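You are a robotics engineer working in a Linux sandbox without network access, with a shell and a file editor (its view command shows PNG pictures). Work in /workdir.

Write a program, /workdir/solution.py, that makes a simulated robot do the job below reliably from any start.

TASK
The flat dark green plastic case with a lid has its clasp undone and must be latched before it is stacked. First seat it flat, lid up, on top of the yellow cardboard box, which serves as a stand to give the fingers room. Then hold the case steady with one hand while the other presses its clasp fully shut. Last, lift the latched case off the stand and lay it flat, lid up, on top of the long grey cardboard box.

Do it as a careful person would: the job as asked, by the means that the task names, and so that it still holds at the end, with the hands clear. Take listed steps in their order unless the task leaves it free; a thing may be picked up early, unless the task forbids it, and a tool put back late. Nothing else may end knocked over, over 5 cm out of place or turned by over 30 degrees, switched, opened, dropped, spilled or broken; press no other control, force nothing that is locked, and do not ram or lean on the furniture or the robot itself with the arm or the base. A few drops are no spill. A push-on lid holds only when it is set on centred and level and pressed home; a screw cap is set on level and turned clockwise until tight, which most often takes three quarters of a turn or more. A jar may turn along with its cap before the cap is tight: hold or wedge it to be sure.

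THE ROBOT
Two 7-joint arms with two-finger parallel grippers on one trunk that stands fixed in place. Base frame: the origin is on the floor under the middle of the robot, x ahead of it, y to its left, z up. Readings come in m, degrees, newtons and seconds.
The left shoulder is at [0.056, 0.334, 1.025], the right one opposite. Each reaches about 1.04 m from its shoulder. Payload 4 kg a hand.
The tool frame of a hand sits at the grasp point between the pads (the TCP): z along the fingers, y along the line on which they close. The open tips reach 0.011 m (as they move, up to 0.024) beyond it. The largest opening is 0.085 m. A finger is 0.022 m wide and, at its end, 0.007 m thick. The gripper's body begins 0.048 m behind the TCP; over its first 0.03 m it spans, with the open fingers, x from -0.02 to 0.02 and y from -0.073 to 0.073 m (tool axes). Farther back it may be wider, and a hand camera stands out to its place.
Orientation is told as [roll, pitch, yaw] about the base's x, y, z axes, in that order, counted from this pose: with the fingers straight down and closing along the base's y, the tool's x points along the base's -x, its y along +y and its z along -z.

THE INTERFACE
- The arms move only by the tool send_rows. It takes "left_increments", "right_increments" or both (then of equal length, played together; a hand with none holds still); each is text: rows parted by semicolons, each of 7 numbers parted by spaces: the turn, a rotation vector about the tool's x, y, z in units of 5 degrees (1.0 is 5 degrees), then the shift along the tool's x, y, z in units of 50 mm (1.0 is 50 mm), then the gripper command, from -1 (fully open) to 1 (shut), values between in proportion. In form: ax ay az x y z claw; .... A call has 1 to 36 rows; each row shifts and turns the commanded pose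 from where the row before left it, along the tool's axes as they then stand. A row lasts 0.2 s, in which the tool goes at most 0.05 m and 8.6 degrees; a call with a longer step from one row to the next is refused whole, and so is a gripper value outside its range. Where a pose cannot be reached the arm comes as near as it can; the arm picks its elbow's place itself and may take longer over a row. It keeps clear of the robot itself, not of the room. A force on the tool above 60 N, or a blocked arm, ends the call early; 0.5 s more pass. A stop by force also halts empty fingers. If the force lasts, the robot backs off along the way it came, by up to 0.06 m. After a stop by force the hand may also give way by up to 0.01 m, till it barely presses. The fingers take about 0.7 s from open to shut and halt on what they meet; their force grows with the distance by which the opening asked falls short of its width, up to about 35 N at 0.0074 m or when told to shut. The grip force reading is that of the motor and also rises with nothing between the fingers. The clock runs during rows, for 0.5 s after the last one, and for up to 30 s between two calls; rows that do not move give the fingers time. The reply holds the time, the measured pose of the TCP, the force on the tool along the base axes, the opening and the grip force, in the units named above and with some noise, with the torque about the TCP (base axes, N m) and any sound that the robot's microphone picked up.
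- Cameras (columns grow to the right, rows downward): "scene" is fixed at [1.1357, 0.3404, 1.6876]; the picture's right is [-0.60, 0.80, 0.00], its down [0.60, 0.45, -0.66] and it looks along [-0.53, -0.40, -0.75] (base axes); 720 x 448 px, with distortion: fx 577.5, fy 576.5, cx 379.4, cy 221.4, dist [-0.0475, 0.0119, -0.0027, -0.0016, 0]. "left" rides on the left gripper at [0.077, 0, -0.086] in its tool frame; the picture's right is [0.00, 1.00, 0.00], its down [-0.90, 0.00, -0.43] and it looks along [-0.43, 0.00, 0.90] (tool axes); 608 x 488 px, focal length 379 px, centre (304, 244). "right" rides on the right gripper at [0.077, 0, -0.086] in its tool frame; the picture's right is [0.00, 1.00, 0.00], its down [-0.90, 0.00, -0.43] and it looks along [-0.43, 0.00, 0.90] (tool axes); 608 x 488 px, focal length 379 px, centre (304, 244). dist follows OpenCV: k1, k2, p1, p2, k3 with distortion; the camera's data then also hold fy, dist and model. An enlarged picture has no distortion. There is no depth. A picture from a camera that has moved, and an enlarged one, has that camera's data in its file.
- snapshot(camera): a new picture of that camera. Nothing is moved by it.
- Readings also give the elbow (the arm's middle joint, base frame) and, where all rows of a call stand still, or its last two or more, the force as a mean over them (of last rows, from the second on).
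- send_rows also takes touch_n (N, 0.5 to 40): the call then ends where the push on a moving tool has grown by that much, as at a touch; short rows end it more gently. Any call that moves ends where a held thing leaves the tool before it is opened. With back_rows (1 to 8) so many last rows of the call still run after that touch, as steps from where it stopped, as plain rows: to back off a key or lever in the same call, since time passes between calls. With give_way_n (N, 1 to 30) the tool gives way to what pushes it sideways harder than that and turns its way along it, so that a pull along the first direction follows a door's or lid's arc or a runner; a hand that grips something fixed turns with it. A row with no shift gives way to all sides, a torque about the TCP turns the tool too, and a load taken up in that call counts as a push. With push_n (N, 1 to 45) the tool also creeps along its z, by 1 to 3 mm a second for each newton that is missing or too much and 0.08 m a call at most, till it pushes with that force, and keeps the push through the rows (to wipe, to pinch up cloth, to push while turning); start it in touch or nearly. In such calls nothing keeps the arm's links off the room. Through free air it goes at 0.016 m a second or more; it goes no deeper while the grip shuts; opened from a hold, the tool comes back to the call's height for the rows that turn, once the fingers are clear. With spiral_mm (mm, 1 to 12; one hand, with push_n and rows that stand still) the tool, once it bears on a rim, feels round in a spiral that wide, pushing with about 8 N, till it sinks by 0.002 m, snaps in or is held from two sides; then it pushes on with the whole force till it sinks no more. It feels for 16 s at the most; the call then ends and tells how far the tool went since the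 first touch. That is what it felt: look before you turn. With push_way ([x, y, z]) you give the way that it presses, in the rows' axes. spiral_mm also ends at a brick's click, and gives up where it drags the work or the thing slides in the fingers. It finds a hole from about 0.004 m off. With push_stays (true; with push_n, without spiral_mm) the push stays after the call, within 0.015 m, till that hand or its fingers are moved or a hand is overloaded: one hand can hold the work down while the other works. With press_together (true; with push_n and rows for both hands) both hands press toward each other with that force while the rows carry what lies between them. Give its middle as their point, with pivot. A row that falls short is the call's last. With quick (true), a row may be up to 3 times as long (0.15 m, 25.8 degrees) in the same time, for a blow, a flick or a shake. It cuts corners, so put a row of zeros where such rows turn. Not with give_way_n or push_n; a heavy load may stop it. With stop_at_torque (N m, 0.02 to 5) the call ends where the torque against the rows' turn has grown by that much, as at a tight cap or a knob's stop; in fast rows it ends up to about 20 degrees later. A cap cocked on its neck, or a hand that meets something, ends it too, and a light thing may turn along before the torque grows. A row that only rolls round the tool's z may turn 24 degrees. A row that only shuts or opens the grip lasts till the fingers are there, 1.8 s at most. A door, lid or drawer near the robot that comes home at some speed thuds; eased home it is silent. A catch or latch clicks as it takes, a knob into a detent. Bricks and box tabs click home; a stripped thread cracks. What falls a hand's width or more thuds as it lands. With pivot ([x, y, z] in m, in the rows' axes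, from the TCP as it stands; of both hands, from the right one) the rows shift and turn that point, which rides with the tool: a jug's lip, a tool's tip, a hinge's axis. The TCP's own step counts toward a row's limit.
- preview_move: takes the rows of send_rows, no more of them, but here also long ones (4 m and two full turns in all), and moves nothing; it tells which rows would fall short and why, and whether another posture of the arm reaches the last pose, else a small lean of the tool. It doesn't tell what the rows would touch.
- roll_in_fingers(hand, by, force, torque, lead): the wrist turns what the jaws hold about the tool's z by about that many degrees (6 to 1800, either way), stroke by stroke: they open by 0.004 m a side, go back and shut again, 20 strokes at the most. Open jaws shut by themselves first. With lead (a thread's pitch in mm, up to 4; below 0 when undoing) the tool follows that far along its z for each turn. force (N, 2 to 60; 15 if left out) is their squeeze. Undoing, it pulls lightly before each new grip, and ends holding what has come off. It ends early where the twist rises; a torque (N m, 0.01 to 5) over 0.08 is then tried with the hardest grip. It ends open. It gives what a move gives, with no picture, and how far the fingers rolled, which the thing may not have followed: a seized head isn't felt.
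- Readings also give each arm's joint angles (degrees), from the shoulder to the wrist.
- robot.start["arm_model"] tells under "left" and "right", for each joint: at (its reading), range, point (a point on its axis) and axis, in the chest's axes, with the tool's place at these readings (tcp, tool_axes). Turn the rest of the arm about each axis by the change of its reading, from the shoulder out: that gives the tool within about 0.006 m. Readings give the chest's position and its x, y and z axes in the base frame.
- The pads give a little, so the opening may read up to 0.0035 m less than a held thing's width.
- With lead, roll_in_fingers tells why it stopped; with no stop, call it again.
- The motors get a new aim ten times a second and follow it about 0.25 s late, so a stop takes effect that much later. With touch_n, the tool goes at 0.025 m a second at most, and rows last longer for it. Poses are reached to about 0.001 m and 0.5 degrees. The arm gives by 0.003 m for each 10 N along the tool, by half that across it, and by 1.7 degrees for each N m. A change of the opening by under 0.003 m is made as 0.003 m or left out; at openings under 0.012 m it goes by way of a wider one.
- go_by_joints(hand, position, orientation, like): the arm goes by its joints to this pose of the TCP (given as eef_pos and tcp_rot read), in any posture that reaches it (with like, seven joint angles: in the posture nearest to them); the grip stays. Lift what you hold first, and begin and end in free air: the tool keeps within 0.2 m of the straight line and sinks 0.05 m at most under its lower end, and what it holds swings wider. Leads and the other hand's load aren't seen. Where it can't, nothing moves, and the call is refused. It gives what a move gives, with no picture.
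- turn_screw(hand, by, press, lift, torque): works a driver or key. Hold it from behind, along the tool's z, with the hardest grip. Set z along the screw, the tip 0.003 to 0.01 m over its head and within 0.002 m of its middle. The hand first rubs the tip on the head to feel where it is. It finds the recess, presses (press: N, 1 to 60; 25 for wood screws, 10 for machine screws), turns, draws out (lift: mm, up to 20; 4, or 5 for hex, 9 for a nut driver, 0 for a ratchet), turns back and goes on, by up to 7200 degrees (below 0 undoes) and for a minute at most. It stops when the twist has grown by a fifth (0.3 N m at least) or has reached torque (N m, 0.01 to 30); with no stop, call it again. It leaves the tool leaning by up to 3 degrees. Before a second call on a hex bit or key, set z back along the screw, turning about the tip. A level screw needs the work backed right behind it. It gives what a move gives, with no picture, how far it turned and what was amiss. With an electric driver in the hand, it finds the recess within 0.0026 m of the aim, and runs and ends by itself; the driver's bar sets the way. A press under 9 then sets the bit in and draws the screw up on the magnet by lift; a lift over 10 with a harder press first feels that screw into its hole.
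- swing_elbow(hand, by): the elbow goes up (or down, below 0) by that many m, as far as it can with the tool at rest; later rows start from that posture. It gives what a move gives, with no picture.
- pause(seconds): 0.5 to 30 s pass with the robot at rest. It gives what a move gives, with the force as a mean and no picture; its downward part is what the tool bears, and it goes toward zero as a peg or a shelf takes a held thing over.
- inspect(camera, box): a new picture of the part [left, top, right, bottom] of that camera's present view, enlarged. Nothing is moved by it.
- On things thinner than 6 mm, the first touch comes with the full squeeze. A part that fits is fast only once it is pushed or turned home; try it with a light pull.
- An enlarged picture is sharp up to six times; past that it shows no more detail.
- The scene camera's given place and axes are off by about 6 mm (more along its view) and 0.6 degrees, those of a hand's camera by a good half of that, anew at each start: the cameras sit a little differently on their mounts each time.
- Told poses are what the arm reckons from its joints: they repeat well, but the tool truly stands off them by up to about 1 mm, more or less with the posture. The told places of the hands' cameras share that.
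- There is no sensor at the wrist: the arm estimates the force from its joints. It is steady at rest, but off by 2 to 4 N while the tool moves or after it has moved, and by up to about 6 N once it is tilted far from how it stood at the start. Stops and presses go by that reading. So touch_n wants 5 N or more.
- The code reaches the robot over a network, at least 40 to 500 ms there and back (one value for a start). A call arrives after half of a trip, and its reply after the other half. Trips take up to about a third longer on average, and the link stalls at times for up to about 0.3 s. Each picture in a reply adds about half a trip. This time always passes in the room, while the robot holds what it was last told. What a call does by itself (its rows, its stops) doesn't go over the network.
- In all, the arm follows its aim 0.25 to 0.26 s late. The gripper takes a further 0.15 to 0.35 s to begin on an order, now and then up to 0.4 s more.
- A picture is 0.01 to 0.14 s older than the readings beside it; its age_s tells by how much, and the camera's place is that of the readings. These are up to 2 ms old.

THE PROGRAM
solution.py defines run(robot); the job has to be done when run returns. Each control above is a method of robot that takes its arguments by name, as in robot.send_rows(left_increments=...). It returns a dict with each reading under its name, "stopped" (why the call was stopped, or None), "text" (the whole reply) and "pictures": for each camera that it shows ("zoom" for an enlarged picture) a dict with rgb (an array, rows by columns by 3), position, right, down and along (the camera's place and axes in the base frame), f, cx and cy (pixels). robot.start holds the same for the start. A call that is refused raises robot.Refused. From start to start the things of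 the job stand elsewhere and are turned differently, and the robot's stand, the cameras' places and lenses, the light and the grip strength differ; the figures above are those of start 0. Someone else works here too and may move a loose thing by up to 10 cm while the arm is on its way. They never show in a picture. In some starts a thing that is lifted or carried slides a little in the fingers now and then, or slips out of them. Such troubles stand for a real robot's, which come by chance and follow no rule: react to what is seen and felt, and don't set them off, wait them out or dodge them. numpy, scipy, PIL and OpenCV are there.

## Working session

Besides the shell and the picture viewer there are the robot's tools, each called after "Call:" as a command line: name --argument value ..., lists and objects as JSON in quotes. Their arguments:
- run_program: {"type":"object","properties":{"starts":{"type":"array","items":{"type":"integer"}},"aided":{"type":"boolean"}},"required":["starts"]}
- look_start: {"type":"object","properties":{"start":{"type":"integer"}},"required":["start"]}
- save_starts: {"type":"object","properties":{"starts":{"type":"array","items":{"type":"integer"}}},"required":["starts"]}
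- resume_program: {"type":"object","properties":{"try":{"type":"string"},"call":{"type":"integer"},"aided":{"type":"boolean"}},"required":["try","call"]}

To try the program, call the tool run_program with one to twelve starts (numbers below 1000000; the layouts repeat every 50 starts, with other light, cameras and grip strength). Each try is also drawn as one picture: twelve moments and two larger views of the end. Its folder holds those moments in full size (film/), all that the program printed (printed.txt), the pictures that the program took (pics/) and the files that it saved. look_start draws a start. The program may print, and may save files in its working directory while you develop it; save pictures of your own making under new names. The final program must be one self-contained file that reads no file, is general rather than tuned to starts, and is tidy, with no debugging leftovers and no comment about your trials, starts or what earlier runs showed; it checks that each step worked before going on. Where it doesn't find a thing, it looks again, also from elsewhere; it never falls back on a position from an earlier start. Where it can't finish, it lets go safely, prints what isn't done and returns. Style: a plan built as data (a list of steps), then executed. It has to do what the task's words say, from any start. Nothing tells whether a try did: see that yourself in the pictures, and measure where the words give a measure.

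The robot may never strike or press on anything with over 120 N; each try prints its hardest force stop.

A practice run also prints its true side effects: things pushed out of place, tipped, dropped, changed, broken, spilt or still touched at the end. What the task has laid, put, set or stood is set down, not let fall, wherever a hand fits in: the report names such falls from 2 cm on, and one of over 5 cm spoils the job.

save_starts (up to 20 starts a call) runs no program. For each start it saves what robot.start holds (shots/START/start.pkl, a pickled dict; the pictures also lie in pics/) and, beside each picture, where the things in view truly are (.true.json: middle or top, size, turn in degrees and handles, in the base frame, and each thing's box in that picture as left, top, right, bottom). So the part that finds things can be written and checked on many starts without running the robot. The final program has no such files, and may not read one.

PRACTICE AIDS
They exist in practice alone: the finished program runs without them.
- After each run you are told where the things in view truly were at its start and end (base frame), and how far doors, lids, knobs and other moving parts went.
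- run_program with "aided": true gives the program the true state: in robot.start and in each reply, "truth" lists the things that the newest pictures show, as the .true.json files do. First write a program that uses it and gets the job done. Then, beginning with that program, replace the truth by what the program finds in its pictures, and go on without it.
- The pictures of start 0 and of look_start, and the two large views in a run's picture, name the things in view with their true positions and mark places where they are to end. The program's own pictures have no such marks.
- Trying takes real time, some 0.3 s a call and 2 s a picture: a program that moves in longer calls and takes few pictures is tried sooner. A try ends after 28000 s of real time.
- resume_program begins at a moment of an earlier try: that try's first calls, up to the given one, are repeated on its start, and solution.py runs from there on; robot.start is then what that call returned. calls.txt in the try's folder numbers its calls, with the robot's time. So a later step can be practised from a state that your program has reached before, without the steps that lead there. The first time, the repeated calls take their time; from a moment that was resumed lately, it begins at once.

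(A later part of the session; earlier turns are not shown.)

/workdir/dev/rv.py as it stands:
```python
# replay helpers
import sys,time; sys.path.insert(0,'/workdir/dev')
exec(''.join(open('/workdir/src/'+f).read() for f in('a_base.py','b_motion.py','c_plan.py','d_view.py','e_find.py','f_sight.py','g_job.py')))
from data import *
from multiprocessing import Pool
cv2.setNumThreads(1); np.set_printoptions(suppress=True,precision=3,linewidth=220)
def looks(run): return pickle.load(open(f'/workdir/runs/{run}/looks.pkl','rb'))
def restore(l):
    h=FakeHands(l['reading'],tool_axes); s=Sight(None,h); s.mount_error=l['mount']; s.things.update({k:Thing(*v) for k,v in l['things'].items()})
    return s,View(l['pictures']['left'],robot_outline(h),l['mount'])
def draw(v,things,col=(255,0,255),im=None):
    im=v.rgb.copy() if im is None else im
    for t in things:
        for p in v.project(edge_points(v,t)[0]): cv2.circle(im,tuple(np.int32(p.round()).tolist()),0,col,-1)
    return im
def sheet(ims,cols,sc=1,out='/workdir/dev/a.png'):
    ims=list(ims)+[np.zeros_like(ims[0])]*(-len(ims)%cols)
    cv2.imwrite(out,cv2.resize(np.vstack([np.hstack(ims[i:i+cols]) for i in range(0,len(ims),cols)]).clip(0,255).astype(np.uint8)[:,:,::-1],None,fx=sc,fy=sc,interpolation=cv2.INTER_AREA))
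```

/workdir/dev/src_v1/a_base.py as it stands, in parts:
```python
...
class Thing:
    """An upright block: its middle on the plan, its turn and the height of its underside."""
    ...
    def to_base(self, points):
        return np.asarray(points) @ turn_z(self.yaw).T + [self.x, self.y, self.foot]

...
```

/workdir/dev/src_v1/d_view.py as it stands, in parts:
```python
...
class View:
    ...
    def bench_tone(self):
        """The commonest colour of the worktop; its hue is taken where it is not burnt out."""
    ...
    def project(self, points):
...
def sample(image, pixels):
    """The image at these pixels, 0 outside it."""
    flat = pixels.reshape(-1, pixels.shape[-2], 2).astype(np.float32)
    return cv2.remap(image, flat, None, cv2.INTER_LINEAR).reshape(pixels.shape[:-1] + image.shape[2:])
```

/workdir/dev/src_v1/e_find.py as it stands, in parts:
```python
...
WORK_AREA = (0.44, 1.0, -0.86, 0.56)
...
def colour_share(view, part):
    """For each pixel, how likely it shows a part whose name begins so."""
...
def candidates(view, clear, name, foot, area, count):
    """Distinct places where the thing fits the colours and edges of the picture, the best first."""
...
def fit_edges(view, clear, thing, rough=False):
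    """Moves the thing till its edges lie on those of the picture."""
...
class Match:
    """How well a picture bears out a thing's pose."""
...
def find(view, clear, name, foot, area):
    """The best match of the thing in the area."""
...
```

Call:
run_program --starts '[7305,88811,1265,340017,9920,55523,674,12029]'

```text
start 7305: the program ran to its end; ended at 277 s after 135 calls; force stops 0; side effects: none; picture: runs/026_start7305/film.png
truly, at the start (base frame, m): green parts case middle [0.719, 0.265, 0.93], turned -90.0 degrees; chipboard screw box middle [0.709, -0.058, 0.89], turned 4.0 degrees; green case clasp middle [0.655, 0.265, 0.949], turned to 70.0 degrees (shut 0.0, open 80.0); wire wool box middle [0.7, -0.212, 0.891], turned 0.0 degrees; green case lid middle [0.72, 0.265, 0.95], turned to -0.0 degrees (shut 0.0, open 170.0); coach bolt box middle [0.68, 0.285, 0.887], turned -90.0 degrees
truly, at the end (base frame, m): green parts case middle [0.701, -0.219, 0.937], turned -80.0 degrees; chipboard screw box middle [0.709, -0.058, 0.89], turned 4.0 degrees; green case clasp middle [0.647, -0.229, 0.947], turned to -0.0 degrees (shut 0.0, open 80.0); wire wool box middle [0.7, -0.212, 0.891], turned 0.0 degrees; green case lid middle [0.703, -0.219, 0.957], turned to -0.0 degrees (shut 0.0, open 170.0); cross screwdriver middle [0.875, -0.28, 0.875], turned 98.0 degrees; spent battery tub middle [0.76, -0.64, 0.895], turned -90.0 degrees; sanding block middle [0.915, -0.475, 0.875], turned -114.0 degrees; hammer middle [0.898, 0.01, 0.876], turned -93.0 degrees; steel parts dish middle [1.0, -0.25, 0.881], turned -90.0 degrees
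truly, parts that move: green case clasp turns from 0 (shut) to 80 (open) degrees: 70 at the start, -0 to 70 on the way, -0 at the end; green case lid turns from 0 (shut) to 170 (open) degrees: -0 at the start, -0 to -0 on the way, -0 at the end; parts scale tare button slides from 0 (shut) to 2 (open) mm: -0 at the start, -0 to -0 on the way, -0 at the end; bracket bolt turns from 0 (shut) to 200 (open) degrees: 0 at the start, 0 to 0 on the way, 0 at the end; started nail slides from 0 (shut) to 24 (open) mm: 0 at the start, 0 to 0 on the way, 0 at the end; left workbench drawer slides from 0 (shut) to 544 (open) mm: 0 at the start, 0 to 0 on the way, 0 at the end; ultrasonic bath power button slides from 0 (shut) to 2 (open) mm: -0 at the start, -0 to -0 on the way, -0 at the end; ultrasonic bath timer knob turns from 0 (shut) to 270 (open) degrees: 0 at the start, 0 to 0 on the way, 0 at the end
t hand out of reach, approached as far as the arm can: row 1 (row 1: the arm would meet the other arm; short by 0.017 m and 4.0
30.6 left hand out of reach, approached as far as the arm can: row 2 (row 2: joint 4 at its end (1 is at the shoulder); short by 0.02 m
32.9 left hand out of reach, approached as far as the arm can: row 1 (row 1: joint 4 at its end (1 is at the shoulder); short by 0.015 
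33.9 left hand out of reach, approached as far as the arm can: row 1 (row 1: joint 4 at its end (1 is at the shoulder); short by 0.022 
37.7 right hand out of reach, approached as far as the arm can: row 10 (row 10: the arm would meet the other arm; short by 0.02 m and 5
39.7 left hand out of reach, approached as far as the arm can: row 3 (row 3: joint 4 at its end (1 is at the shoulder); short by 0.03 m
seen moved 39.7 5 case [ 0.99  -0.771] -149 -> [ 1.037 -0.816] -149
Trying to seat the case on the yellow box: the case does not lie on a box, so no finger fits under it.
69.9 left hand out of reach, approached as far as the arm can: row 18 (row 18: joint 4 at its end (1 is at the shoulder); short by 0.02
seen moved 69.9 6 case [ 1.037 -0.816] -149 -> [ 1.091 -0.756] -155
Trying to seat the case on the yellow box: the case does not lie on a box, so no finger fits under it.
89.9 left hand out of reach, approached as far as the arm can: row 16 (row 16: joint 4 at its end (1 is at the shoulder); short by 0.00
seen moved 89.9 7 case [ 1.091 -0.756] -155 -> [ 1.095 -0.665] -156
Trying to seat the case on the yellow box: the case does not lie on a box, so no finger fits under it.
110.5 left hand out of reach, approached as far as the arm can: row 16 (row 16: joint 4 at its end (1 is at the shoulder); short by 0.03
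lost 110.5 8 case 0.915
lost 110.5 8 case 0.86
112.9 left hand out of reach, approached as far as the arm can: row 1 (row 1: joint 4 at its end (1 is at the shoulder); short by 0.018 
lost 112.9 9 case 0.915
lost 112.9 9 case 0.86
116.8 left hand out of reach, approached as far as the arm can: row 2 (row 2: joint 4 at its end (1 is at the shoulder); short by 0.039 
lost 116.8 10 case 0.915
lost 116.8 10 case 0.86
seen moved 125.3 12 case [ 1.095 -0.665] -156 -> [0.72  0.265] 0
seen moved 224.1 27 case [ 0.669 -0.063] -54 -> [ 0.672 -0.073] -64
Done: the latched case lies on the grey box.
mount n6 [0.1 0.2 1.6]; g[-32 -72  15] c1.0; rest3.0; g[-36 -51  15] c2.1; g[-36 -51  15] c2.1; press yaw -54 True; tab False; g[-36 -66  45] c0.2; rest0.0
39 views cpu 29 {}

start 88811: the program ran to its end; ended at 182 s after 92 calls; force stops 0; side effects: none; picture: runs/026_start88811/film.png
truly, at the start (base frame, m): green parts case middle [0.719, 0.215, 0.93], turned -90.0 degrees; chipboard screw box middle [0.708, -0.083, 0.89], turned -88.0 degrees; green case clasp middle [0.655, 0.215, 0.949], turned to 70.0 degrees (shut 0.0, open 80.0); wire wool box middle [0.673, -0.347, 0.891], turned 118.0 degrees; coach bolt box middle [0.68, 0.235, 0.887], turned -90.0 degrees; green case lid middle [0.72, 0.215, 0.95], turned to -0.0 degrees (shut 0.0, open 170.0)
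truly, at the end (base frame, m): green parts case middle [0.665, -0.349, 0.937], turned -138.0 degrees; chipboard screw box middle [0.708, -0.083, 0.89], turned -88.0 degrees; green case clasp middle [0.628, -0.308, 0.947], turned to -0.0 degrees (shut 0.0, open 80.0); wire wool box middle [0.673, -0.347, 0.891], turned 118.0 degrees; green case lid middle [0.666, -0.35, 0.957], turned to -0.0 degrees (shut 0.0, open 170.0); spent battery tub middle [0.76, -0.69, 0.895], turned -90.0 degrees; cross screwdriver middle [0.875, -0.33, 0.875], turned 98.0 degrees; sanding block middle [0.915, -0.525, 0.875], turned -114.0 degrees
truly, parts that move: green case clasp turns from 0 (shut) to 80 (open) degrees: 70 at the start, -0 to 70 on the way, -0 at the end; green case lid turns from 0 (shut) to 170 (open) degrees: -0 at the start, -0 to -0 on the way, -0 at the end; bracket bolt turns from 0 (shut) to 200 (open) degrees: 0 at the start, 0 to 0 on the way, 0 at the end; started nail slides from 0 (shut) to 24 (open) mm: 0 at the start, 0 to 0 on the way, 0 at the end; started screw turns from 0 (shut) to 1656 (open) degrees: 0 at the start, 0 to 0 on the way, 0 at the end; left workbench drawer slides from 0 (shut) to 544 (open) mm: 0 at the start, 0 to 0 on the way, 0 at the end; ultrasonic bath power button slides from 0 (shut) to 2 (open) mm: -0 at the start, -0 to -0 on the way, -0 at the end; right workbench drawer slides from 0 (shut) to 544 (open) mm: 0 at the start, 0 to 0 on the way, 0 at the end
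Done: the latched case lies on the grey box.
mount n15 [ 4.  -0.2 -4.4]; g[-28 -75  45] c2.1; rest1.1; g[ 36 -69 135] c0.7; g[ 36 -69 135] c0.7; press yaw -85 True; tab False; g[-24 -66  82] c0.1; rest0.0
32 views cpu 20 {}

start 1265: the program ran to its end; ended at 216 s after 101 calls; force stops 0; side effects: none; picture: runs/026_start1265/film.png
truly, at the start (base frame, m): green parts case middle [0.769, 0.265, 0.93], turned -90.0 degrees; chipboard screw box middle [0.751, 0.042, 0.89], turned 93.0 degrees; green case clasp middle [0.705, 0.265, 0.949], turned to 70.0 degrees (shut 0.0, open 80.0); wire wool box middle [0.724, -0.169, 0.891], turned -19.0 degrees; coach bolt box middle [0.73, 0.285, 0.887], turned -90.0 degrees; green case lid middle [0.77, 0.265, 0.95], turned to -0.0 degrees (shut 0.0, open 170.0); big nut middle [0.7, 0.58, 0.864], turned -50.0 degrees; long bolt middle [0.742, 0.631, 0.865], turned 20.0 degrees; big nut middle [0.792, 0.605, 0.864], turned -70.0 degrees; big nut middle [0.81, 0.585, 0.864], turned -90.0 degrees; vice screw bar middle [0.56, 0.8, 0.906], turned to 0.0 degrees (shut 0.0, open 200.0)
truly, at the end (base frame, m): green parts case middle [0.72, -0.176, 0.937], turned -98.0 degrees; chipboard screw box middle [0.751, 0.042, 0.89], turned 93.0 degrees; green case clasp middle [0.665, -0.169, 0.947], turned to -0.0 degrees (shut 0.0, open 80.0); wire wool box middle [0.724, -0.169, 0.891], turned -19.0 degrees; green case lid middle [0.721, -0.176, 0.957], turned to -0.0 degrees (shut 0.0, open 170.0); cross screwdriver middle [0.925, -0.28, 0.875], turned 98.0 degrees; sanding block middle [0.965, -0.475, 0.875], turned -114.0 degrees; spent battery tub middle [0.81, -0.64, 0.895], turned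 -90.0 degrees; hammer middle [0.948, 0.01, 0.876], turned -93.0 degrees; coach bolt box middle [0.73, 0.285, 0.887], turned -90.0 degrees
truly, parts that move: green case clasp turns from 0 (shut) to 80 (open) degrees: 70 at the start, -0 to 70 on the way, -0 at the end; green case lid turns from 0 (shut) to 170 (open) degrees: -0 at the start, -0 to -0 on the way, -0 at the end; vice screw bar turns from 0 (shut) to 200 (open) degrees: 0 at the start, 0 to 0 on the way, 0 at the end; bracket bolt turns from 0 (shut) to 200 (open) degrees: 0 at the start, 0 to 0 on the way, 0 at the end; started nail slides from 0 (shut) to 24 (open) mm: 0 at the start, 0 to 0 on the way, 0 at the end; left workbench drawer slides from 0 (shut) to 544 (open) mm: 0 at the start, 0 to 0 on the way, 0 at the end; started screw turns from 0 (shut) to 1656 (open) degrees: 0 at the start, 0 to 0 on the way, 0 at the end; right workbench drawer slides from 0 (shut) to 544 (open) mm: 0 at the start, 0 to 0 on the way, 0 at the end
20.2 left hand out of reach, approached as far as the arm can: row 15 (row 15: the arm would meet the other arm; short by 0.007 m and 0
seen moved 68.0 7 brown [0.719 0.288] -80 -> [0.729 0.285] -90
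Done: the latched case lies on the grey box.
mount n13 [0.4 0.8 6.2]; g[-36 -69  30] c0.8; g[-32 -72  22] c0.9; rest2.3; g[ 32 -72  68] c1.3; g[ 32 -72  68] c1.3; press yaw -61 True; tab False; g[-32 -66  68] c0.0; rest0.1
34 views cpu 29 {}

start 340017: the program ran to its end; ended at 173 s after 94 calls; force stops 0; side effects: none; picture: runs/026_start340017/film.png
truly, at the start (base frame, m): green parts case middle [0.769, 0.265, 0.93], turned -90.0 degrees; chipboard screw box middle [0.805, 0.053, 0.89], turned -73.0 degrees; green case clasp middle [0.705, 0.265, 0.949], turned to 70.0 degrees (shut 0.0, open 80.0); wire wool box middle [0.711, -0.199, 0.891], turned 109.0 degrees
truly, at the end (base frame, m): green parts case middle [0.703, -0.2, 0.937], turned -118.0 degrees; chipboard screw box middle [0.805, 0.053, 0.89], turned -73.0 degrees; green case clasp middle [0.655, -0.174, 0.947], turned to -0.0 degrees (shut 0.0, open 80.0); wire wool box middle [0.711, -0.199, 0.891], turned 109.0 degrees; green case lid middle [0.704, -0.201, 0.957], turned to -0.0 degrees (shut 0.0, open 170.0); cross screwdriver middle [0.925, -0.28, 0.875], turned 98.0 degrees; spent battery tub middle [0.81, -0.64, 0.895], turned -90.0 degrees
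truly, parts that move: green case clasp turns from 0 (shut) to 80 (open) degrees: 70 at the start, -0 to 70 on the way, -0 at the end; green case lid turns from 0 (shut) to 170 (open) degrees: -0 at the start, -0 to -0 on the way, -0 at the end; bracket bolt turns from 0 (shut) to 200 (open) degrees: 0 at the start, 0 to 0 on the way, 0 at the end; left workbench drawer slides from 0 (shut) to 544 (open) mm: 0 at the start, 0 to 0 on the way, 0 at the end; ultrasonic bath power button slides from 0 (shut) to 2 (open) mm: -0 at the start, -0 to -0 on the way, -0 at the end; started nail slides from 0 (shut) to 24 (open) mm: 0 at the start, 0 to 0 on the way, 0 at the end; started screw turns from 0 (shut) to 1656 (open) degrees: 0 at the start, 0 to 0 on the way, 0 at the end; right workbench drawer slides from 0 (shut) to 544 (open) mm: 0 at the start, 0 to 0 on the way, 0 at the end
11.2 left hand out of reach, approached as far as the arm can: row 15 (row 15: the arm would meet the other arm; short by 0.02 m and 0.
Done: the latched case lies on the grey box.
mount n14 [ 2.2 -2.8 -4.2]; g[-28 -75  45] c2.0; rest0.4; g[ 36 -66  90] c0.1; g[ 36 -66  90] c0.1; press yaw -75 True; tab False; g[-28 -69  68] c0.2; rest0.0
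32 views cpu 22 {}

start 9920: the program ran to its end; ended at 170 s after 97 calls; force stops 0; side effects: none; picture: runs/026_start9920/film.png
truly, at the start (base frame, m): green parts case middle [0.669, 0.265, 0.93], turned -90.0 degrees; chipboard screw box middle [0.608, 0.016, 0.89], turned -90.0 degrees; green case clasp middle [0.605, 0.265, 0.949], turned to 70.0 degrees (shut 0.0, open 80.0); wire wool box middle [0.598, -0.292, 0.891], turned -177.0 degrees; green case lid middle [0.67, 0.265, 0.95], turned to -0.0 degrees (shut 0.0, open 170.0); coach bolt box middle [0.63, 0.285, 0.887], turned -90.0 degrees; big nut middle [0.6, 0.58, 0.864], turned -50.0 degrees; wire brush middle [0.806, 0.37, 0.88], turned -88.0 degrees; long bolt middle [0.642, 0.631, 0.865], turned 20.0 degrees; big nut middle [0.71, 0.585, 0.864], turned -90.0 degrees; big nut middle [0.692, 0.605, 0.864], turned -70.0 degrees
truly, at the end (base frame, m): green parts case middle [0.601, -0.302, 0.937], turned -82.0 degrees; chipboard screw box middle [0.608, 0.016, 0.89], turned -90.0 degrees; green case clasp middle [0.547, -0.309, 0.947], turned to -0.0 degrees (shut 0.0, open 80.0); wire wool box middle [0.598, -0.292, 0.891], turned -177.0 degrees; green case lid middle [0.603, -0.302, 0.957], turned to -0.0 degrees (shut 0.0, open 170.0); spent battery tub middle [0.71, -0.64, 0.895], turned -90.0 degrees; cross screwdriver middle [0.825, -0.28, 0.875], turned 98.0 degrees; sanding block middle [0.865, -0.475, 0.875], turned -114.0 degrees
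truly, parts that move: green case clasp turns from 0 (shut) to 80 (open) degrees: 70 at the start, -0 to 70 on the way, -0 at the end; green case lid turns from 0 (shut) to 170 (open) degrees: -0 at the start, -0 to -0 on the way, -0 at the end; bracket bolt turns from 0 (shut) to 200 (open) degrees: 0 at the start, 0 to 0 on the way, 0 at the end; started nail slides from 0 (shut) to 24 (open) mm: 0 at the start, 0 to 0 on the way, 0 at the end; left workbench drawer slides from 0 (shut) to 544 (open) mm: 0 at the start, 0 to 0 on the way, 0 at the end; started screw turns from 0 (shut) to 1656 (open) degrees: 0 at the start, 0 to 0 on the way, 0 at the end; right workbench drawer slides from 0 (shut) to 544 (open) mm: 0 at the start, 0 to 0 on the way, 0 at the end
Done: the latched case lies on the grey box.
mount n14 [-0.1  1.7  1.7]; g[-32 -72  15] c0.9; rest2.6; g[-36 -51  15] c2.2; g[-36 -51  15] c2.2; press yaw -50 True; tab False; g[-36 -66  45] c0.2; rest0.0
32 views cpu 20 {}

start 55523: the program ran to its end; ended at 171 s after 95 calls; force stops 0; side effects: none; picture: runs/026_start55523/film.png
truly, at the start (base frame, m): green parts case middle [0.769, 0.215, 0.93], turned -90.0 degrees; chipboard screw box middle [0.734, -0.121, 0.89], turned 17.0 degrees; green case clasp middle [0.705, 0.215, 0.949], turned to 70.0 degrees (shut 0.0, open 80.0); wire wool box middle [0.753, -0.276, 0.891], turned 177.0 degrees
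truly, at the end (base frame, m): green parts case middle [0.753, -0.282, 0.937], turned -86.0 degrees; chipboard screw box middle [0.734, -0.121, 0.89], turned 17.0 degrees; green case clasp middle [0.698, -0.286, 0.947], turned to -0.0 degrees (shut 0.0, open 80.0); wire wool box middle [0.753, -0.276, 0.891], turned 177.0 degrees; green case lid middle [0.754, -0.282, 0.957], turned to -0.0 degrees (shut 0.0, open 170.0); cross screwdriver middle [0.925, -0.33, 0.875], turned 98.0 degrees; spent battery tub middle [0.81, -0.69, 0.895], turned -90.0 degrees; sanding block middle [0.965, -0.525, 0.875], turned -114.0 degrees; hammer middle [0.948, -0.04, 0.876], turned -93.0 degrees; steel parts dish middle [1.05, -0.3, 0.881], turned -90.0 degrees
truly, parts that move: green case clasp turns from 0 (shut) to 80 (open) degrees: 70 at the start, -0 to 70 on the way, -0 at the end; green case lid turns from 0 (shut) to 170 (open) degrees: -0 at the start, -0 to -0 on the way, -0 at the end; bracket bolt turns from 0 (shut) to 200 (open) degrees: 0 at the start, 0 to 0 on the way, 0 at the end; started nail slides from 0 (shut) to 24 (open) mm: 0 at the start, 0 to 0 on the way, 0 at the end; left workbench drawer slides from 0 (shut) to 544 (open) mm: 0 at the start, 0 to 0 on the way, 0 at the end; started screw turns from 0 (shut) to 1656 (open) degrees: 0 at the start, 0 to 0 on the way, 0 at the end; ultrasonic bath power button slides from 0 (shut) to 2 (open) mm: -0 at the start, -0 to -0 on the way, -0 at the end; right workbench drawer slides from 0 (shut) to 544 (open) mm: 0 at the start, 0 to 0 on the way, 0 at the end
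Done: the latched case lies on the grey box.
mount n14 [1.6 2.  2.3]; g[-32 -72  22] c1.0; rest1.9; g[ 36 -69 105] c0.5; g[ 36 -69 105] c0.5; press yaw -62 True; tab False; g[-36 -66  45] c0.2; rest0.0
32 views cpu 22 {}

start 674: the program ran to its end; ended at 205 s after 94 calls; force stops 0; side effects: none; picture: runs/026_start674/film.png
truly, at the start (base frame, m): green parts case middle [0.719, 0.215, 0.93], turned -90.0 degrees; chipboard screw box middle [0.75, -0.1, 0.89], turned 175.0 degrees; green case clasp middle [0.655, 0.215, 0.949], turned to 70.0 degrees (shut 0.0, open 80.0); wire wool box middle [0.662, -0.304, 0.891], turned 6.0 degrees; green case lid middle [0.72, 0.215, 0.95], turned to -0.0 degrees (shut 0.0, open 170.0); coach bolt box middle [0.68, 0.235, 0.887], turned -90.0 degrees
truly, at the end (base frame, m): green parts case middle [0.664, -0.312, 0.937], turned -70.0 degrees; chipboard screw box middle [0.75, -0.1, 0.89], turned 175.0 degrees; green case clasp middle [0.613, -0.33, 0.947], turned to -0.0 degrees (shut 0.0, open 80.0); wire wool box middle [0.662, -0.304, 0.891], turned 6.0 degrees; green case lid middle [0.666, -0.311, 0.957], turned to -0.0 degrees (shut 0.0, open 170.0); spent battery tub middle [0.76, -0.69, 0.895], turned -90.0 degrees; cross screwdriver middle [0.875, -0.33, 0.875], turned 98.0 degrees; sanding block middle [0.915, -0.525, 0.875], turned -114.0 degrees
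truly, parts that move: green case clasp turns from 0 (shut) to 80 (open) degrees: 70 at the start, -0 to 70 on the way, -0 at the end; green case lid turns from 0 (shut) to 170 (open) degrees: -0 at the start, -0 to -0 on the way, -0 at the end; bracket bolt turns from 0 (shut) to 200 (open) degrees: 0 at the start, 0 to 0 on the way, 0 at the end; started nail slides from 0 (shut) to 24 (open) mm: 0 at the start, 0 to 0 on the way, 0 at the end; left workbench drawer slides from 0 (shut) to 544 (open) mm: 0 at the start, 0 to 0 on the way, 0 at the end; ultrasonic bath power button slides from 0 (shut) to 2 (open) mm: -0 at the start, -0 to -0 on the way, -0 at the end; ultrasonic bath timer knob turns from 0 (shut) to 270 (open) degrees: 0 at the start, 0 to 0 on the way, 0 at the end; started screw turns from 0 (shut) to 1656 (open) degrees: 0 at the start, 0 to 0 on the way, 0 at the end
Done: the latched case lies on the grey box.
mount n14 [ 3.1 -0.1 -3.8]; g[-32 -72  15] c0.9; rest3.2; g[-40 -45  22] c1.7; g[-40 -45  22] c1.9; press yaw -50 True; tab False; g[-36 -63  30] c0.3; rest0.0
32 views cpu 23 {}

start 12029: the program ran to its end; ended at 168 s after 95 calls; force stops 0; side effects: none; picture: runs/026_start12029/film.png
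truly, at the start (base frame, m): green parts case middle [0.719, 0.215, 0.93], turned -90.0 degrees; chipboard screw box middle [0.731, -0.014, 0.89], turned 178.0 degrees; green case clasp middle [0.655, 0.215, 0.949], turned to 70.0 degrees (shut 0.0, open 80.0); wire wool box middle [0.661, -0.281, 0.891], turned -110.0 degrees; green case lid middle [0.72, 0.215, 0.95], turned to -0.0 degrees (shut 0.0, open 170.0); coach bolt box middle [0.68, 0.235, 0.887], turned -90.0 degrees
truly, at the end (base frame, m): green parts case middle [0.653, -0.279, 0.937], turned 167.0 degrees; chipboard screw box middle [0.731, -0.014, 0.89], turned 178.0 degrees; green case clasp middle [0.665, -0.225, 0.947], turned to -0.0 degrees (shut 0.0, open 80.0); wire wool box middle [0.661, -0.281, 0.891], turned -110.0 degrees; green case lid middle [0.653, -0.28, 0.957], turned to -0.0 degrees (shut 0.0, open 170.0); hammer middle [0.898, -0.04, 0.876], turned -93.0 degrees; cross screwdriver middle [0.875, -0.33, 0.875], turned 98.0 degrees
truly, parts that move: green case clasp turns from 0 (shut) to 80 (open) degrees: 70 at the start, -0 to 70 on the way, -0 at the end; green case lid turns from 0 (shut) to 170 (open) degrees: -0 at the start, -0 to -0 on the way, -0 at the end; bracket bolt turns from 0 (shut) to 200 (open) degrees: 0 at the start, 0 to 0 on the way, 0 at the end; started nail slides from 0 (shut) to 24 (open) mm: 0 at the start, 0 to 0 on the way, 0 at the end; left workbench drawer slides from 0 (shut) to 544 (open) mm: 0 at the start, 0 to 0 on the way, 0 at the end; started screw turns from 0 (shut) to 1656 (open) degrees: 0 at the start, 0 to 0 on the way, 0 at the end; ultrasonic bath power button slides from 0 (shut) to 2 (open) mm: -0 at the start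, -0 to -0 on the way, -0 at the end; ultrasonic bath timer knob turns from 0 (shut) to 270 (open) degrees: 0 at the start, 0 to 0 on the way, 0 at the end
Done: the latched case lies on the grey box.
mount n13 [-1.   1.7 -0.5]; g[-32 -72  22] c0.9; rest1.2; g[ 40 -63 105] c0.9; g[ 40 -63 105] c0.9; press yaw -65 True; tab False; g[-32 -66  68] c0.0; rest0.0
32 views cpu 24 {}
```

```bash
cd /workdir && head -c 1500 runs/026_start7305/printed.txt; echo; grep -v '^R ' runs/026_start7305/log.txt | head -60; cat dev/r2.py; python dev/r2.py 026_start7305 0 1 2 3
```

```text
21.0 left hand out of reach, approached as far as the arm can: row 4 (row 4: the arm would meet the other arm; short by 0.018 m and 1.0
24.1 left hand out of reach, approached as far as the arm can: row 1 (row 1: the arm would meet the other arm; short by 0.017 m and 4.0
30.6 left hand out of reach, approached as far as the arm can: row 2 (row 2: joint 4 at its end (1 is at the shoulder); short by 0.02 m
32.9 left hand out of reach, approached as far as the arm can: row 1 (row 1: joint 4 at its end (1 is at the shoulder); short by 0.015 
33.9 left hand out of reach, approached as far as the arm can: row 1 (row 1: joint 4 at its end (1 is at the shoulder); short by 0.022 
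37.7 right hand out of reach, approached as far as the arm can: row 10 (row 10: the arm would meet the other arm; short by 0.02 m and 5
39.7 left hand out of reach, approached as far as the arm can: row 3 (row 3: joint 4 at its end (1 is at the shoulder); short by 0.03 m
seen moved 39.7 5 case [ 0.99  -0.771] -149 -> [ 1.037 -0.816] -149
Trying to seat the case on the yellow box: the case does not lie on a box, so no finger fits under it.
69.9 left hand out of reach, approached as far as the arm can: row 18 (row 18: joint 4 at its end (1 is at the shoulder); short by 0.02
seen moved 69.9 6 case [ 1.037 -0.816] -149 -> [ 1.091 -0.756] -155
Trying to seat the case on the yellow box: the case does not lie on a box, so no finger fits under it.
89.9 left hand out of reach, approached as far as the arm can: row 16 
view 0 7.2
   case lost None  0.5s
   case lost None  0.4s
   yellow seen (array([ 0.7088, -0.0616]), np.float64(4.4), 0.86)  0.2s
   grey seen (array([ 0.7   , -0.2181]), np.float64(0.4), 0.86)  0.2s
   tub seen (array([ 0.7654, -0.6531]), np.float64(-85.0), 0.86)  0.3s
view 1 13.2
   case seen (array([ 0.9942, -0.7625]), np.float64(-150.8), 0.915)  0.6s
   yellow hidden (array([ 0.7088, -0.0616]), np.float64(4.4), 0.86)  0.0s
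   grey seen (array([ 0.6989, -0.2138]), np.float64(0.6), 0.86)  0.0s
   tub seen (array([ 0.7606, -0.6479]), np.float64(80.6), 0.86)  0.2s
   brown lost None  0.4s
view 2 21.0
   case seen (array([ 0.9898, -0.7619]), np.float64(-150.2), 0.915)  0.2s
   yellow hidden (array([ 0.7088, -0.0616]), np.float64(4.4), 0.86)  0.0s
   grey seen (array([ 0.6989, -0.2138]), np.float64(0.6), 0.86)  0.0s
   tub seen (array([ 0.7629, -0.6448]), np.float64(86.2), 0.86)  0.0s
   brown lost None  0.5s
view 3 24.1
   case seen (array([ 0.99  , -0.7629]), np.float64(-150.2), 0.915)  0.2s
   yellow hidden (array([ 0.7088, -0.0616]), np.float64(4.4), 0.86)  0.0s
   grey seen (array([ 0.6989, -0.2138]), np.float64(0.6), 0.86)  0.0s
   tub seen (array([ 0.7643, -0.6451]), np.float64(91.0), 0.86)  0.0s
   brown lost None  0.5s
view 4 30.6
   case seen (array([ 0.9901, -0.7715]), np.float64(-149.0), 0.915)  0.1s
   yellow hidden (array([ 0.7088, -0.0616]), np.float64(4.4), 0.86)  0.0s
   grey seen (array([ 0.6989, -0.2138]), np.float64(0.6), 0.86)  0.0s
   tub seen (array([ 0.7646, -0.6443]), np.float64(90.8), 0.86)  0.0s
   brown lost None  0.6s
fit_mount mount n6 [0.1 0.2 1.6]
view 5 39.7
   case seen (array([ 1.0369, -0.8164]), np.float64(-149.0), 0.915)  1.3s
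   yellow hidden (array([ 0.709 , -0.0581]), np.float64(4.2), 0.86)  0.1s
   grey hidden (array([ 0.7003, -0.2126]), np.float64(0.4), 0.86)  0.1s
   tub seen (array([ 0.7613, -0.6421]), np.float64(90.0), 0.86)  0.1s
   brown lost None  1.1s
view 6 69.9
   case seen (array([ 1.0913, -0.7558]), np.float64(-154.8), 0.915)  0.4s
   yellow hidden (array([ 0.709 , -0.0581]), np.float64(4.2), 0.86)  0.0s
   grey hidden (array([ 0.7003, -0.2126]), np.float64(0.4), 0.86)  0.0s
   tub seen (array([ 0.7605, -0.6429]), np.float64(90.0), 0.86)  0.0s
   brown lost None  0.4s
view 7 89.9
   case seen (array([ 1.095 , -0.6649]), np.float64(-155.8), 0.915)  0.4s
   yellow hidden (array([ 0.709 , -0.0581]), np.float64(4.2), 0.86)  0.0s
   grey hidden (array([ 0.7003, -0.2126]), np.float64(0.4), 0.86)  0.0s
   tub seen (array([ 0.7597, -0.644 ]), np.float64(89.8), 0.86)  0.0s
   brown lost None  0.4s
view 8 110.5
   case lost (array([ 1.095 , -0.6649]), np.float64(-155.8), 0.915)  0.4s
   case lost (array([ 1.095 , -0.6649]), np.float64(-155.8), 0.915)  0.3s
view 9 112.9
   case lost (array([ 1.095 , -0.6649]), np.float64(-155.8), 0.915)  0.5s
   case lost (array([ 1.095 , -0.6649]), np.float64(-155.8), 0.915)  0.4s
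view 10 116.8
   case lost (array([ 1.095 , -0.6649]), np.float64(-155.8), 0.915)  0.6s
   case lost (array([ 1.095 , -0.6649]), np.float64(-155.8), 0.915)  0.5s
view 11 122.9
   case hidden (array([ 1.095 , -0.6649]), np.float64(-155.8), 0.915)  0.2s
exec(open('dev/rv.py').read())
run=sys.argv[1]; L=looks(run); ims=[]
for i in map(int,sys.argv[2:]):
    s,v=restore(L[i]); r=L[i]['reading']; im=v.rgb.copy()
    nx=L[min(i+1,len(L)-1)]['things']
    if 'case' in s.things: draw(v,[s.things['case']],(255,0,0),im)
    draw(v,[Thing(*x) for k,x in nx.items() if k!='case'],(0,255,255),im)
    cv2.putText(im,f"{i} t{L[i]['t']} w{r['right_grip_width']}",(5,15),0,.5,(0,0,255),2); ims.append(im); print(i,L[i]['t'],r['right_eef_pos'],r['right_tcp_rot'],r['right_grip_width'],r['right_contact_force'],r['right_torque'])
sheet(ims,3,1 if len(ims)<7 else .8)
0 7.2 [0.3716, -0.0582, 1.1301] [0.0, 0.0, 0.0] 0.0852 [-1.0, 0.4, -1.0] [-0.04, -0.1, -0.13]
1 13.2 [0.3716, -0.0582, 1.13] [0.0, 0.0, 0.0] 0.0852 [-1.0, 0.1, -0.9] [0.0, -0.08, -0.12]
2 21.0 [0.3716, -0.0582, 1.1302] [0.0, 0.0, 0.0] 0.0852 [-1.0, -1.8, -1.8] [0.29, -0.11, -0.09]
3 24.1 [0.3716, -0.0582, 1.1301] [0.0, 0.0, 0.0] 0.0852 [-0.9, -1.8, -1.7] [0.27, -0.1, -0.1]
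```

View /workdir/dev/a.png

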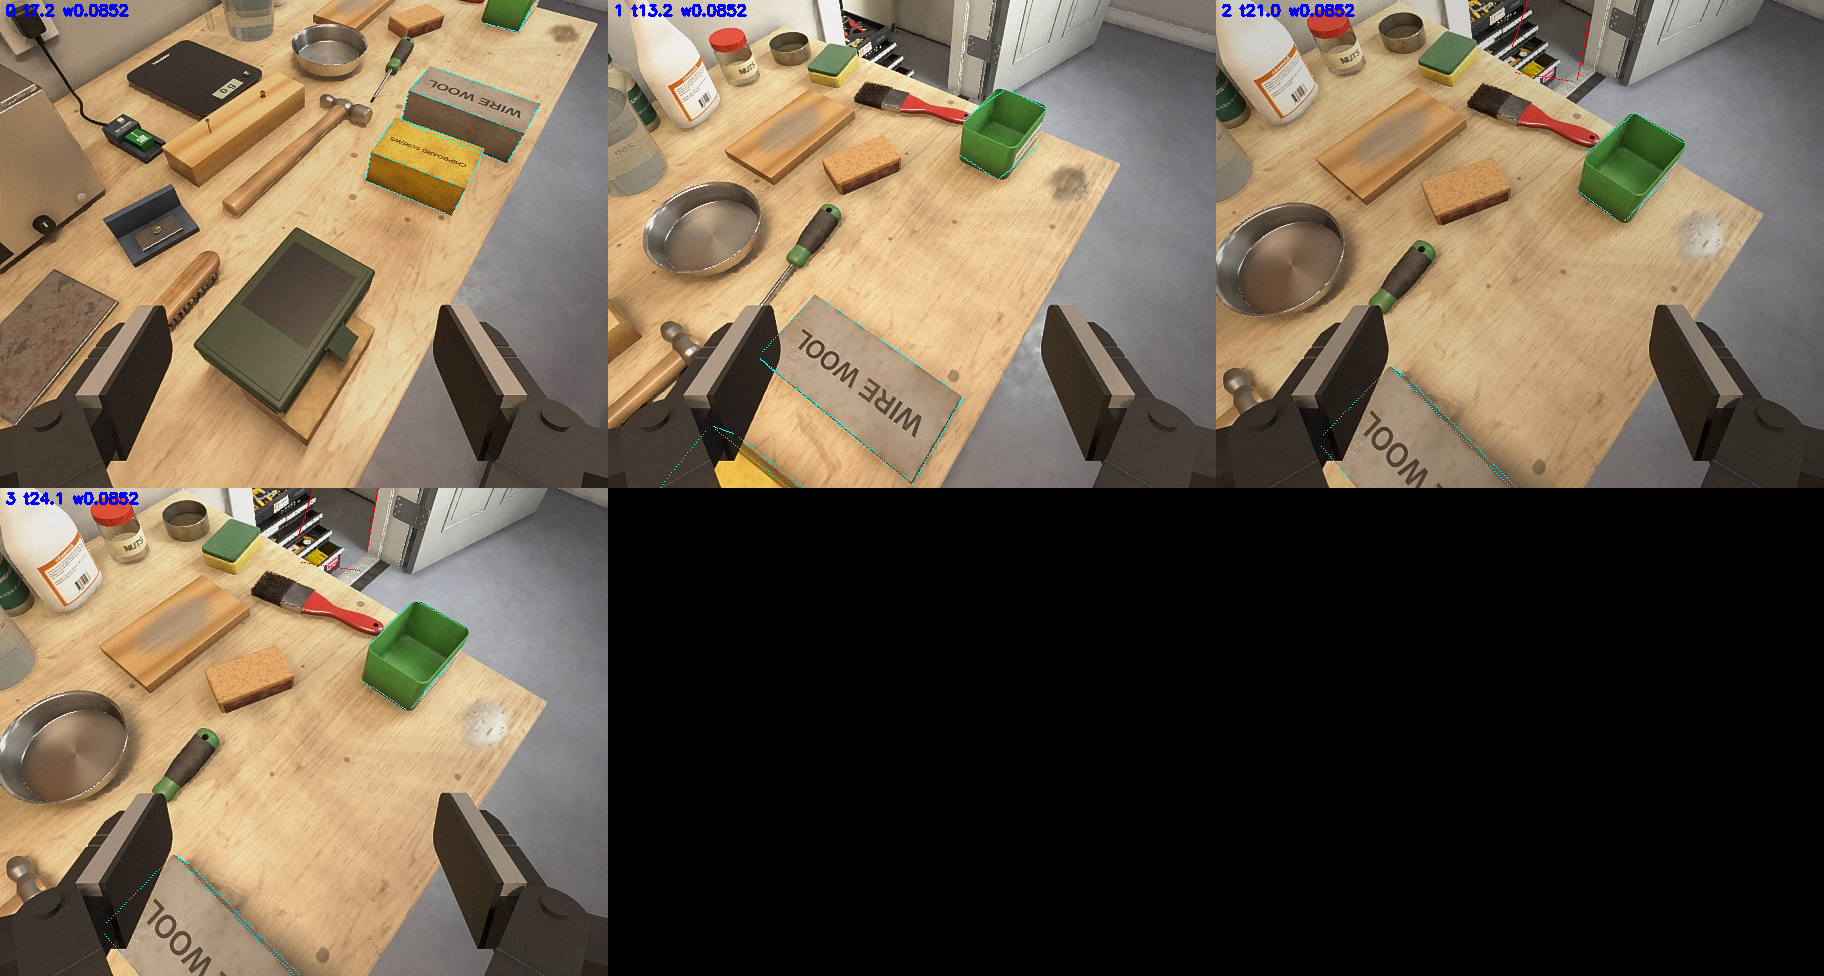

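```bash
cd /workdir && cat dev/rv.py && cat > dev/r9.py <<'E'
exec(open('dev/rv.py').read())
L=looks('026_start7305')
s,v=restore(L[0]); print(v.bench_tone())
true=Thing('case',.720,.265,0,.915)
m=Match(v,v.clear,fit_edges(v,v.clear,true)); print(m.thing,m.seen,m.agreement,m.colour,m.merit)
for g in candidates(v,v.clear,'case',.915,WORK_AREA,4):
    for rough in (0,1):
        m=Match(v,v.clear,fit_edges(v,v.clear,g,rough)); print(g.xy,g.yaw,m.thing.xy,m.thing.yaw,round(m.seen,2),round(m.agreement,2),round(m.colour,2),round(m.merit,2))
for nm,p in (('green',[0,.055,.04]),('label',[0,-.02,.04]),('side',[0,.085,.02])):
    px=v.project(m.thing.to_base(np.array([[p]])) if 0 else true.to_base(np.array([[p]]))); print(nm,sample(cv2.blur(v.tones,(5,5)),px),sample(v.rgb,px))
ims=[np.dstack([colour_share(v,'case')]*3)*255]
s,v=restore(L[1]); m=find(v,v.clear,'case',.915,WORK_AREA); print(m.thing,m.seen,m.agreement,m.colour,m.merit)
ims.append(np.dstack([colour_share(v,'case')]*3)*255); sheet(ims,2,1)
E
python dev/r9.py
```

```text
# replay helpers
import sys,time; sys.path.insert(0,'/workdir/dev')
exec(''.join(open('/workdir/src/'+f).read() for f in('a_base.py','b_motion.py','c_plan.py','d_view.py','e_find.py','f_sight.py','g_job.py')))
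from data import *
from multiprocessing import Pool
cv2.setNumThreads(1); np.set_printoptions(suppress=True,precision=3,linewidth=220)
def looks(run): return pickle.load(open(f'/workdir/runs/{run}/looks.pkl','rb'))
def restore(l):
    h=FakeHands(l['reading'],tool_axes); s=Sight(None,h); s.mount_error=l['mount']; s.things.update({k:Thing(*v) for k,v in l['things'].items()})
    return s,View(l['pictures']['left'],robot_outline(h),l['mount'])
def draw(v,things,col=(255,0,255),im=None):
    im=v.rgb.copy() if im is None else im
    for t in things:
        for p in v.project(edge_points(v,t)[0]): cv2.circle(im,tuple(np.int32(p.round()).tolist()),0,col,-1)
    return im
def sheet(ims,cols,sc=1,out='/workdir/dev/a.png'):
    ims=list(ims)+[np.zeros_like(ims[0])]*(-len(ims)%cols)
    cv2.imwrite(out,cv2.resize(np.vstack([np.hstack(ims[i:i+cols]) for i in range(0,len(ims),cols)]).clip(0,255).astype(np.uint8)[:,:,::-1],None,fx=sc,fy=sc,interpolation=cv2.INTER_AREA))
[5.202 0.151 0.369]
Thing(name='case', x=np.float64(0.7193999999999999), y=np.float64(0.26420000000000005), yaw=np.float64(0.19999999999999996), foot=0.915) 1.0 1.0 0.37992755 0.6332125663757324
[0.72  0.264] 0.0 [0.719 0.264] 0.39999999999999997 1.0 1.0 0.38 0.63
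[0.72  0.264] 0.0 [0.719 0.264] 0.39999999999999997 1.0 1.0 0.38 0.63
[0.5   0.396] -87.0 [0.503 0.396] -85.0 0.02 0.75 0.01 -1.0
[0.5   0.396] -87.0 [0.506 0.397] -86.80000000000001 0.03 0.83 0.01 -1.0
[0.548 0.436] -9.0 [0.548 0.439] -10.0 0.01 1.0 0.03 -1.0
[0.548 0.436] -9.0 [0.548 0.439] -9.0 0.02 1.0 0.03 -1.0
[0.512 0.404] 78.0 [0.512 0.411] 82.2 0.02 1.0 0.02 -1.0
[0.512 0.404] 78.0 [0.513 0.415] 79.2 0.02 1.0 0.03 -1.0
green [[[-0.716 -0.107 -0.051]]] [[[97.352 93.195 67.66 ]]]
label [[[-0.916  0.006 -0.126]]] [[[81.502 68.125 57.219]]]
side [[[-0.862  0.061  0.128]]] [[[100.516  80.422  54.094]]]
Thing(name='case', x=np.float64(0.9942000000000006), y=np.float64(-0.7624999999999997), yaw=np.float64(29.2), foot=0.915) 0.87 0.7816091954022989 0.644319 0.3950000000000001
```

View /workdir/dev/a.png

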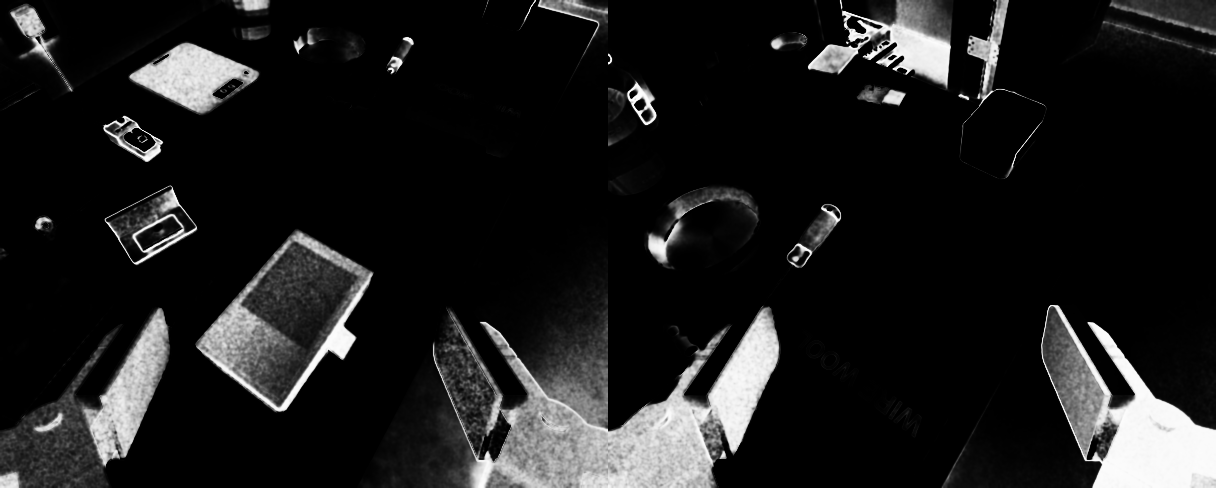

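Call:
save_starts --starts '[7305,1000,2001,3002,4003,5004,6005,7006,8007,9008,10009,11010,12011,13012,14013,15014,16015,17016,18017,19018]'

```text
shots/7305: start.pkl, pics/000_scene.true.json, pics/000_right.true.json, pics/000_left.true.json
shots/1000: start.pkl, pics/000_scene.true.json, pics/000_right.true.json, pics/000_left.true.json
shots/2001: start.pkl, pics/000_scene.true.json, pics/000_right.true.json, pics/000_left.true.json
shots/3002: start.pkl, pics/000_scene.true.json, pics/000_right.true.json, pics/000_left.true.json
shots/4003: start.pkl, pics/000_scene.true.json, pics/000_right.true.json, pics/000_left.true.json
shots/5004: start.pkl, pics/000_scene.true.json, pics/000_right.true.json, pics/000_left.true.json
shots/6005: start.pkl, pics/000_scene.true.json, pics/000_right.true.json, pics/000_left.true.json
shots/7006: start.pkl, pics/000_scene.true.json, pics/000_right.true.json, pics/000_left.true.json
shots/8007: start.pkl, pics/000_scene.true.json, pics/000_right.true.json, pics/000_left.true.json
shots/9008: start.pkl, pics/000_scene.true.json, pics/000_right.true.json, pics/000_left.true.json
shots/10009: start.pkl, pics/000_scene.true.json, pics/000_right.true.json, pics/000_left.true.json
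shots/11010: start.pkl, pics/000_scene.true.json, pics/000_right.true.json, pics/000_left.true.json
shots/12011: start.pkl, pics/000_scene.true.json, pics/000_right.true.json, pics/000_left.true.json
shots/13012: start.pkl, pics/000_scene.true.json, pics/000_right.true.json, pics/000_left.true.json
shots/14013: start.pkl, pics/000_scene.true.json, pics/000_right.true.json, pics/000_left.true.json
shots/15014: start.pkl, pics/000_scene.true.json, pics/000_right.true.json, pics/000_left.true.json
shots/16015: start.pkl, pics/000_scene.true.json, pics/000_right.true.json, pics/000_left.true.json
shots/17016: start.pkl, pics/000_scene.true.json, pics/000_right.true.json, pics/000_left.true.json
shots/18017: start.pkl, pics/000_scene.true.json, pics/000_right.true.json, pics/000_left.true.json
shots/19018: start.pkl, pics/000_scene.true.json, pics/000_right.true.json, pics/000_left.true.json
```

```bash
cd /workdir && cat dev/data.py; ls runs/*/looks.pkl | sed 's/.*_start//; s/\/.*//' | sort -n | uniq | tr '\n' ' '; cat dev/s6.py | head -50
```

```text
import pickle,glob,json,numpy as np
NAMES={'chipboard screw box':'yellow','wire wool box':'grey','coach bolt box':'brown','green parts case':'case','spent battery tub':'tub'}
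def truth_of(tr,Thing,turned,wrap):
    out={}
    for t in tr:
        n=NAMES.get(t['name'])
        if n=='case':
            yaw=wrap(t['yaw']+90); out[n]=Thing('case',*(np.array(t['centre'][:2])+turned([0.001,0],yaw)),yaw,t['centre'][2]-0.015); out['tilt']=t['tilt']
        elif n: out[n]=Thing(n,*t['centre'][:2],t['yaw'])
        if t['name']=='green case clasp': out['clasp']=t['now']
    return out
def runs(pat='runs/01[23]_*'):
    for f in sorted(glob.glob(f'/workdir/{pat}/looks.pkl')):
        yield f.split('/')[-2],pickle.load(open(f,'rb'))
class FakeHands:
    def __init__(s,reading,tool_axes):
        if isinstance(reading,str):
            import ast; r={}
            for line in reading.split('\n'):
                if ': [' in line or '_width' in line:
                    k,v=line.split(': ',1)
                    try: r[k]=ast.literal_eval(v)
                    except Exception: pass
            reading=r
        s.reading=reading; s.ta=tool_axes
    def pose(s,h): return np.array(s.reading[h+'_eef_pos'],float),s.ta(*s.reading[h+'_tcp_rot'])
    def opening(s,h): return s.reading[h+'_grip_width']
0 1 2 3 4 5 6 7 8 9 10 11 12 13 14 15 16 17 18 19 22 24 25 28 52 54 55 57 64 100 101 102 103 104 105 106 107 108 109 112 113 115 116 117 118 119 120 121 122 123 124 125 126 127 128 129 674 1265 2016 5010 7305 9920 12029 41022 55523 70011 88811 300014 340017 900018 import sys; sys.path.insert(0,'dev')
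exec(''.join(open('src/'+f).read() for f in('a_base.py','b_motion.py','d_view.py')))
from data import *
from multiprocessing import Pool
cv2.setNumThreads(1)
def one(f):
    rng=np.random.default_rng(0); L=pickle.load(open(f,'rb')); name=f.split('/')[-2]; out=[]
    T={}
    for l in L[:4]: T.update({k:v for k,v in truth_of(l['truth'],Thing,turned,wrap).items() if k not in T})
    for l in L:
        T.update(truth_of(l['truth'],Thing,turned,wrap))
        for cam,p in l['pictures'].items():
            if cam=='right' or (cam=='left' and l['tag']=='start'): continue
            v=View(p,robot_outline(FakeHands(l['reading'],tool_axes),cam)); b=v.bench_tone(); raw=v.tones+b
            things=[T[n] for n in SIZES]; rec=dict(run=name,tag=l['tag'],cam=cam,bench=b)
            for t in things:
                cl=v.clear_of([corners_of(o,0.012) for o in things if o is not t and (o.name=='case' or (t.name!='case' and np.linalg.norm(o.xy-v.position[:2])<np.linalg.norm(t.xy-v.position[:2])))])
                H=SIZES[t.name][2]; g=rng.uniform(-.75,.75,(200,2))
                faces={'top':np.c_[g*t.half,np.full(200,H)]}
                for ax in(0,1):
                    for sg in(-1,1):
                        n=np.zeros(3); n[ax]=sg; P=np.zeros((200,3)); P[:,ax]=sg*t.half[ax]; P[:,1-ax]=g[:,0]*t.half[1-ax]; P[:,2]=H/2+g[:,1]*H*.35
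                        d=v.position-t.to_base(P.mean(0))
                        if (turn_z(t.yaw)@n)@d/np.linalg.norm(d)>0.3: faces[f'side{ax}']=P
                for k,P in faces.items():
                    u=v.project(t.to_base(P))[None]; ok=sample(cl,u)[0]>.99; c=sample(raw,u)[0]; key=t.name+' '+k
                    sel={key:ok} if key!='case top' else {'case label':ok&(P[:,1]<0.0)&(P[:,1]>-0.05)&(abs(P[:,0])<0.025),'case green':ok&(P[:,1]>0.045)}
                    for kk,s in sel.items():
                        if s.sum()>15: rec[kk]=np.median(c[s],0)
            out.append(rec)
    return out
if __name__=='__main__':
    R=sum(Pool(2).map(one,sorted(glob.glob('/workdir/runs/01[2345]_*/looks.pkl'))),[])
    pickle.dump(R,open('dev/s6.pkl','wb'))
    np.set_printoptions(suppress=True,precision=2,linewidth=200)
    for cam in('left','scene'):
      for k in('case green','case label','case side0','case side1','grey top','grey side0','grey side1','yellow top','brown top','brown side0','brown side1'):
        S=[r for r in R if k in r and r['cam']==cam]; a=np.array([r[k] for r in S]); b=np.array([r['bench'] for r in S])
        print(cam,k.ljust(12),len(S),'abs',np.median(a,0),a.std(0),'rel',np.median(a-b,0),(a-b).std(0),'range',(a-b).min(0),(a-b).max(0),'half',(a-.5*b).std(0))
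    for r in R:
        if r['run'] in('014_start7','014_start17') and r['cam']=='left': print(r['run'],r['tag'],r['bench'],*[(k,r[k]-r['bench']) for k in('case green','case label','grey top') if k in r])
```

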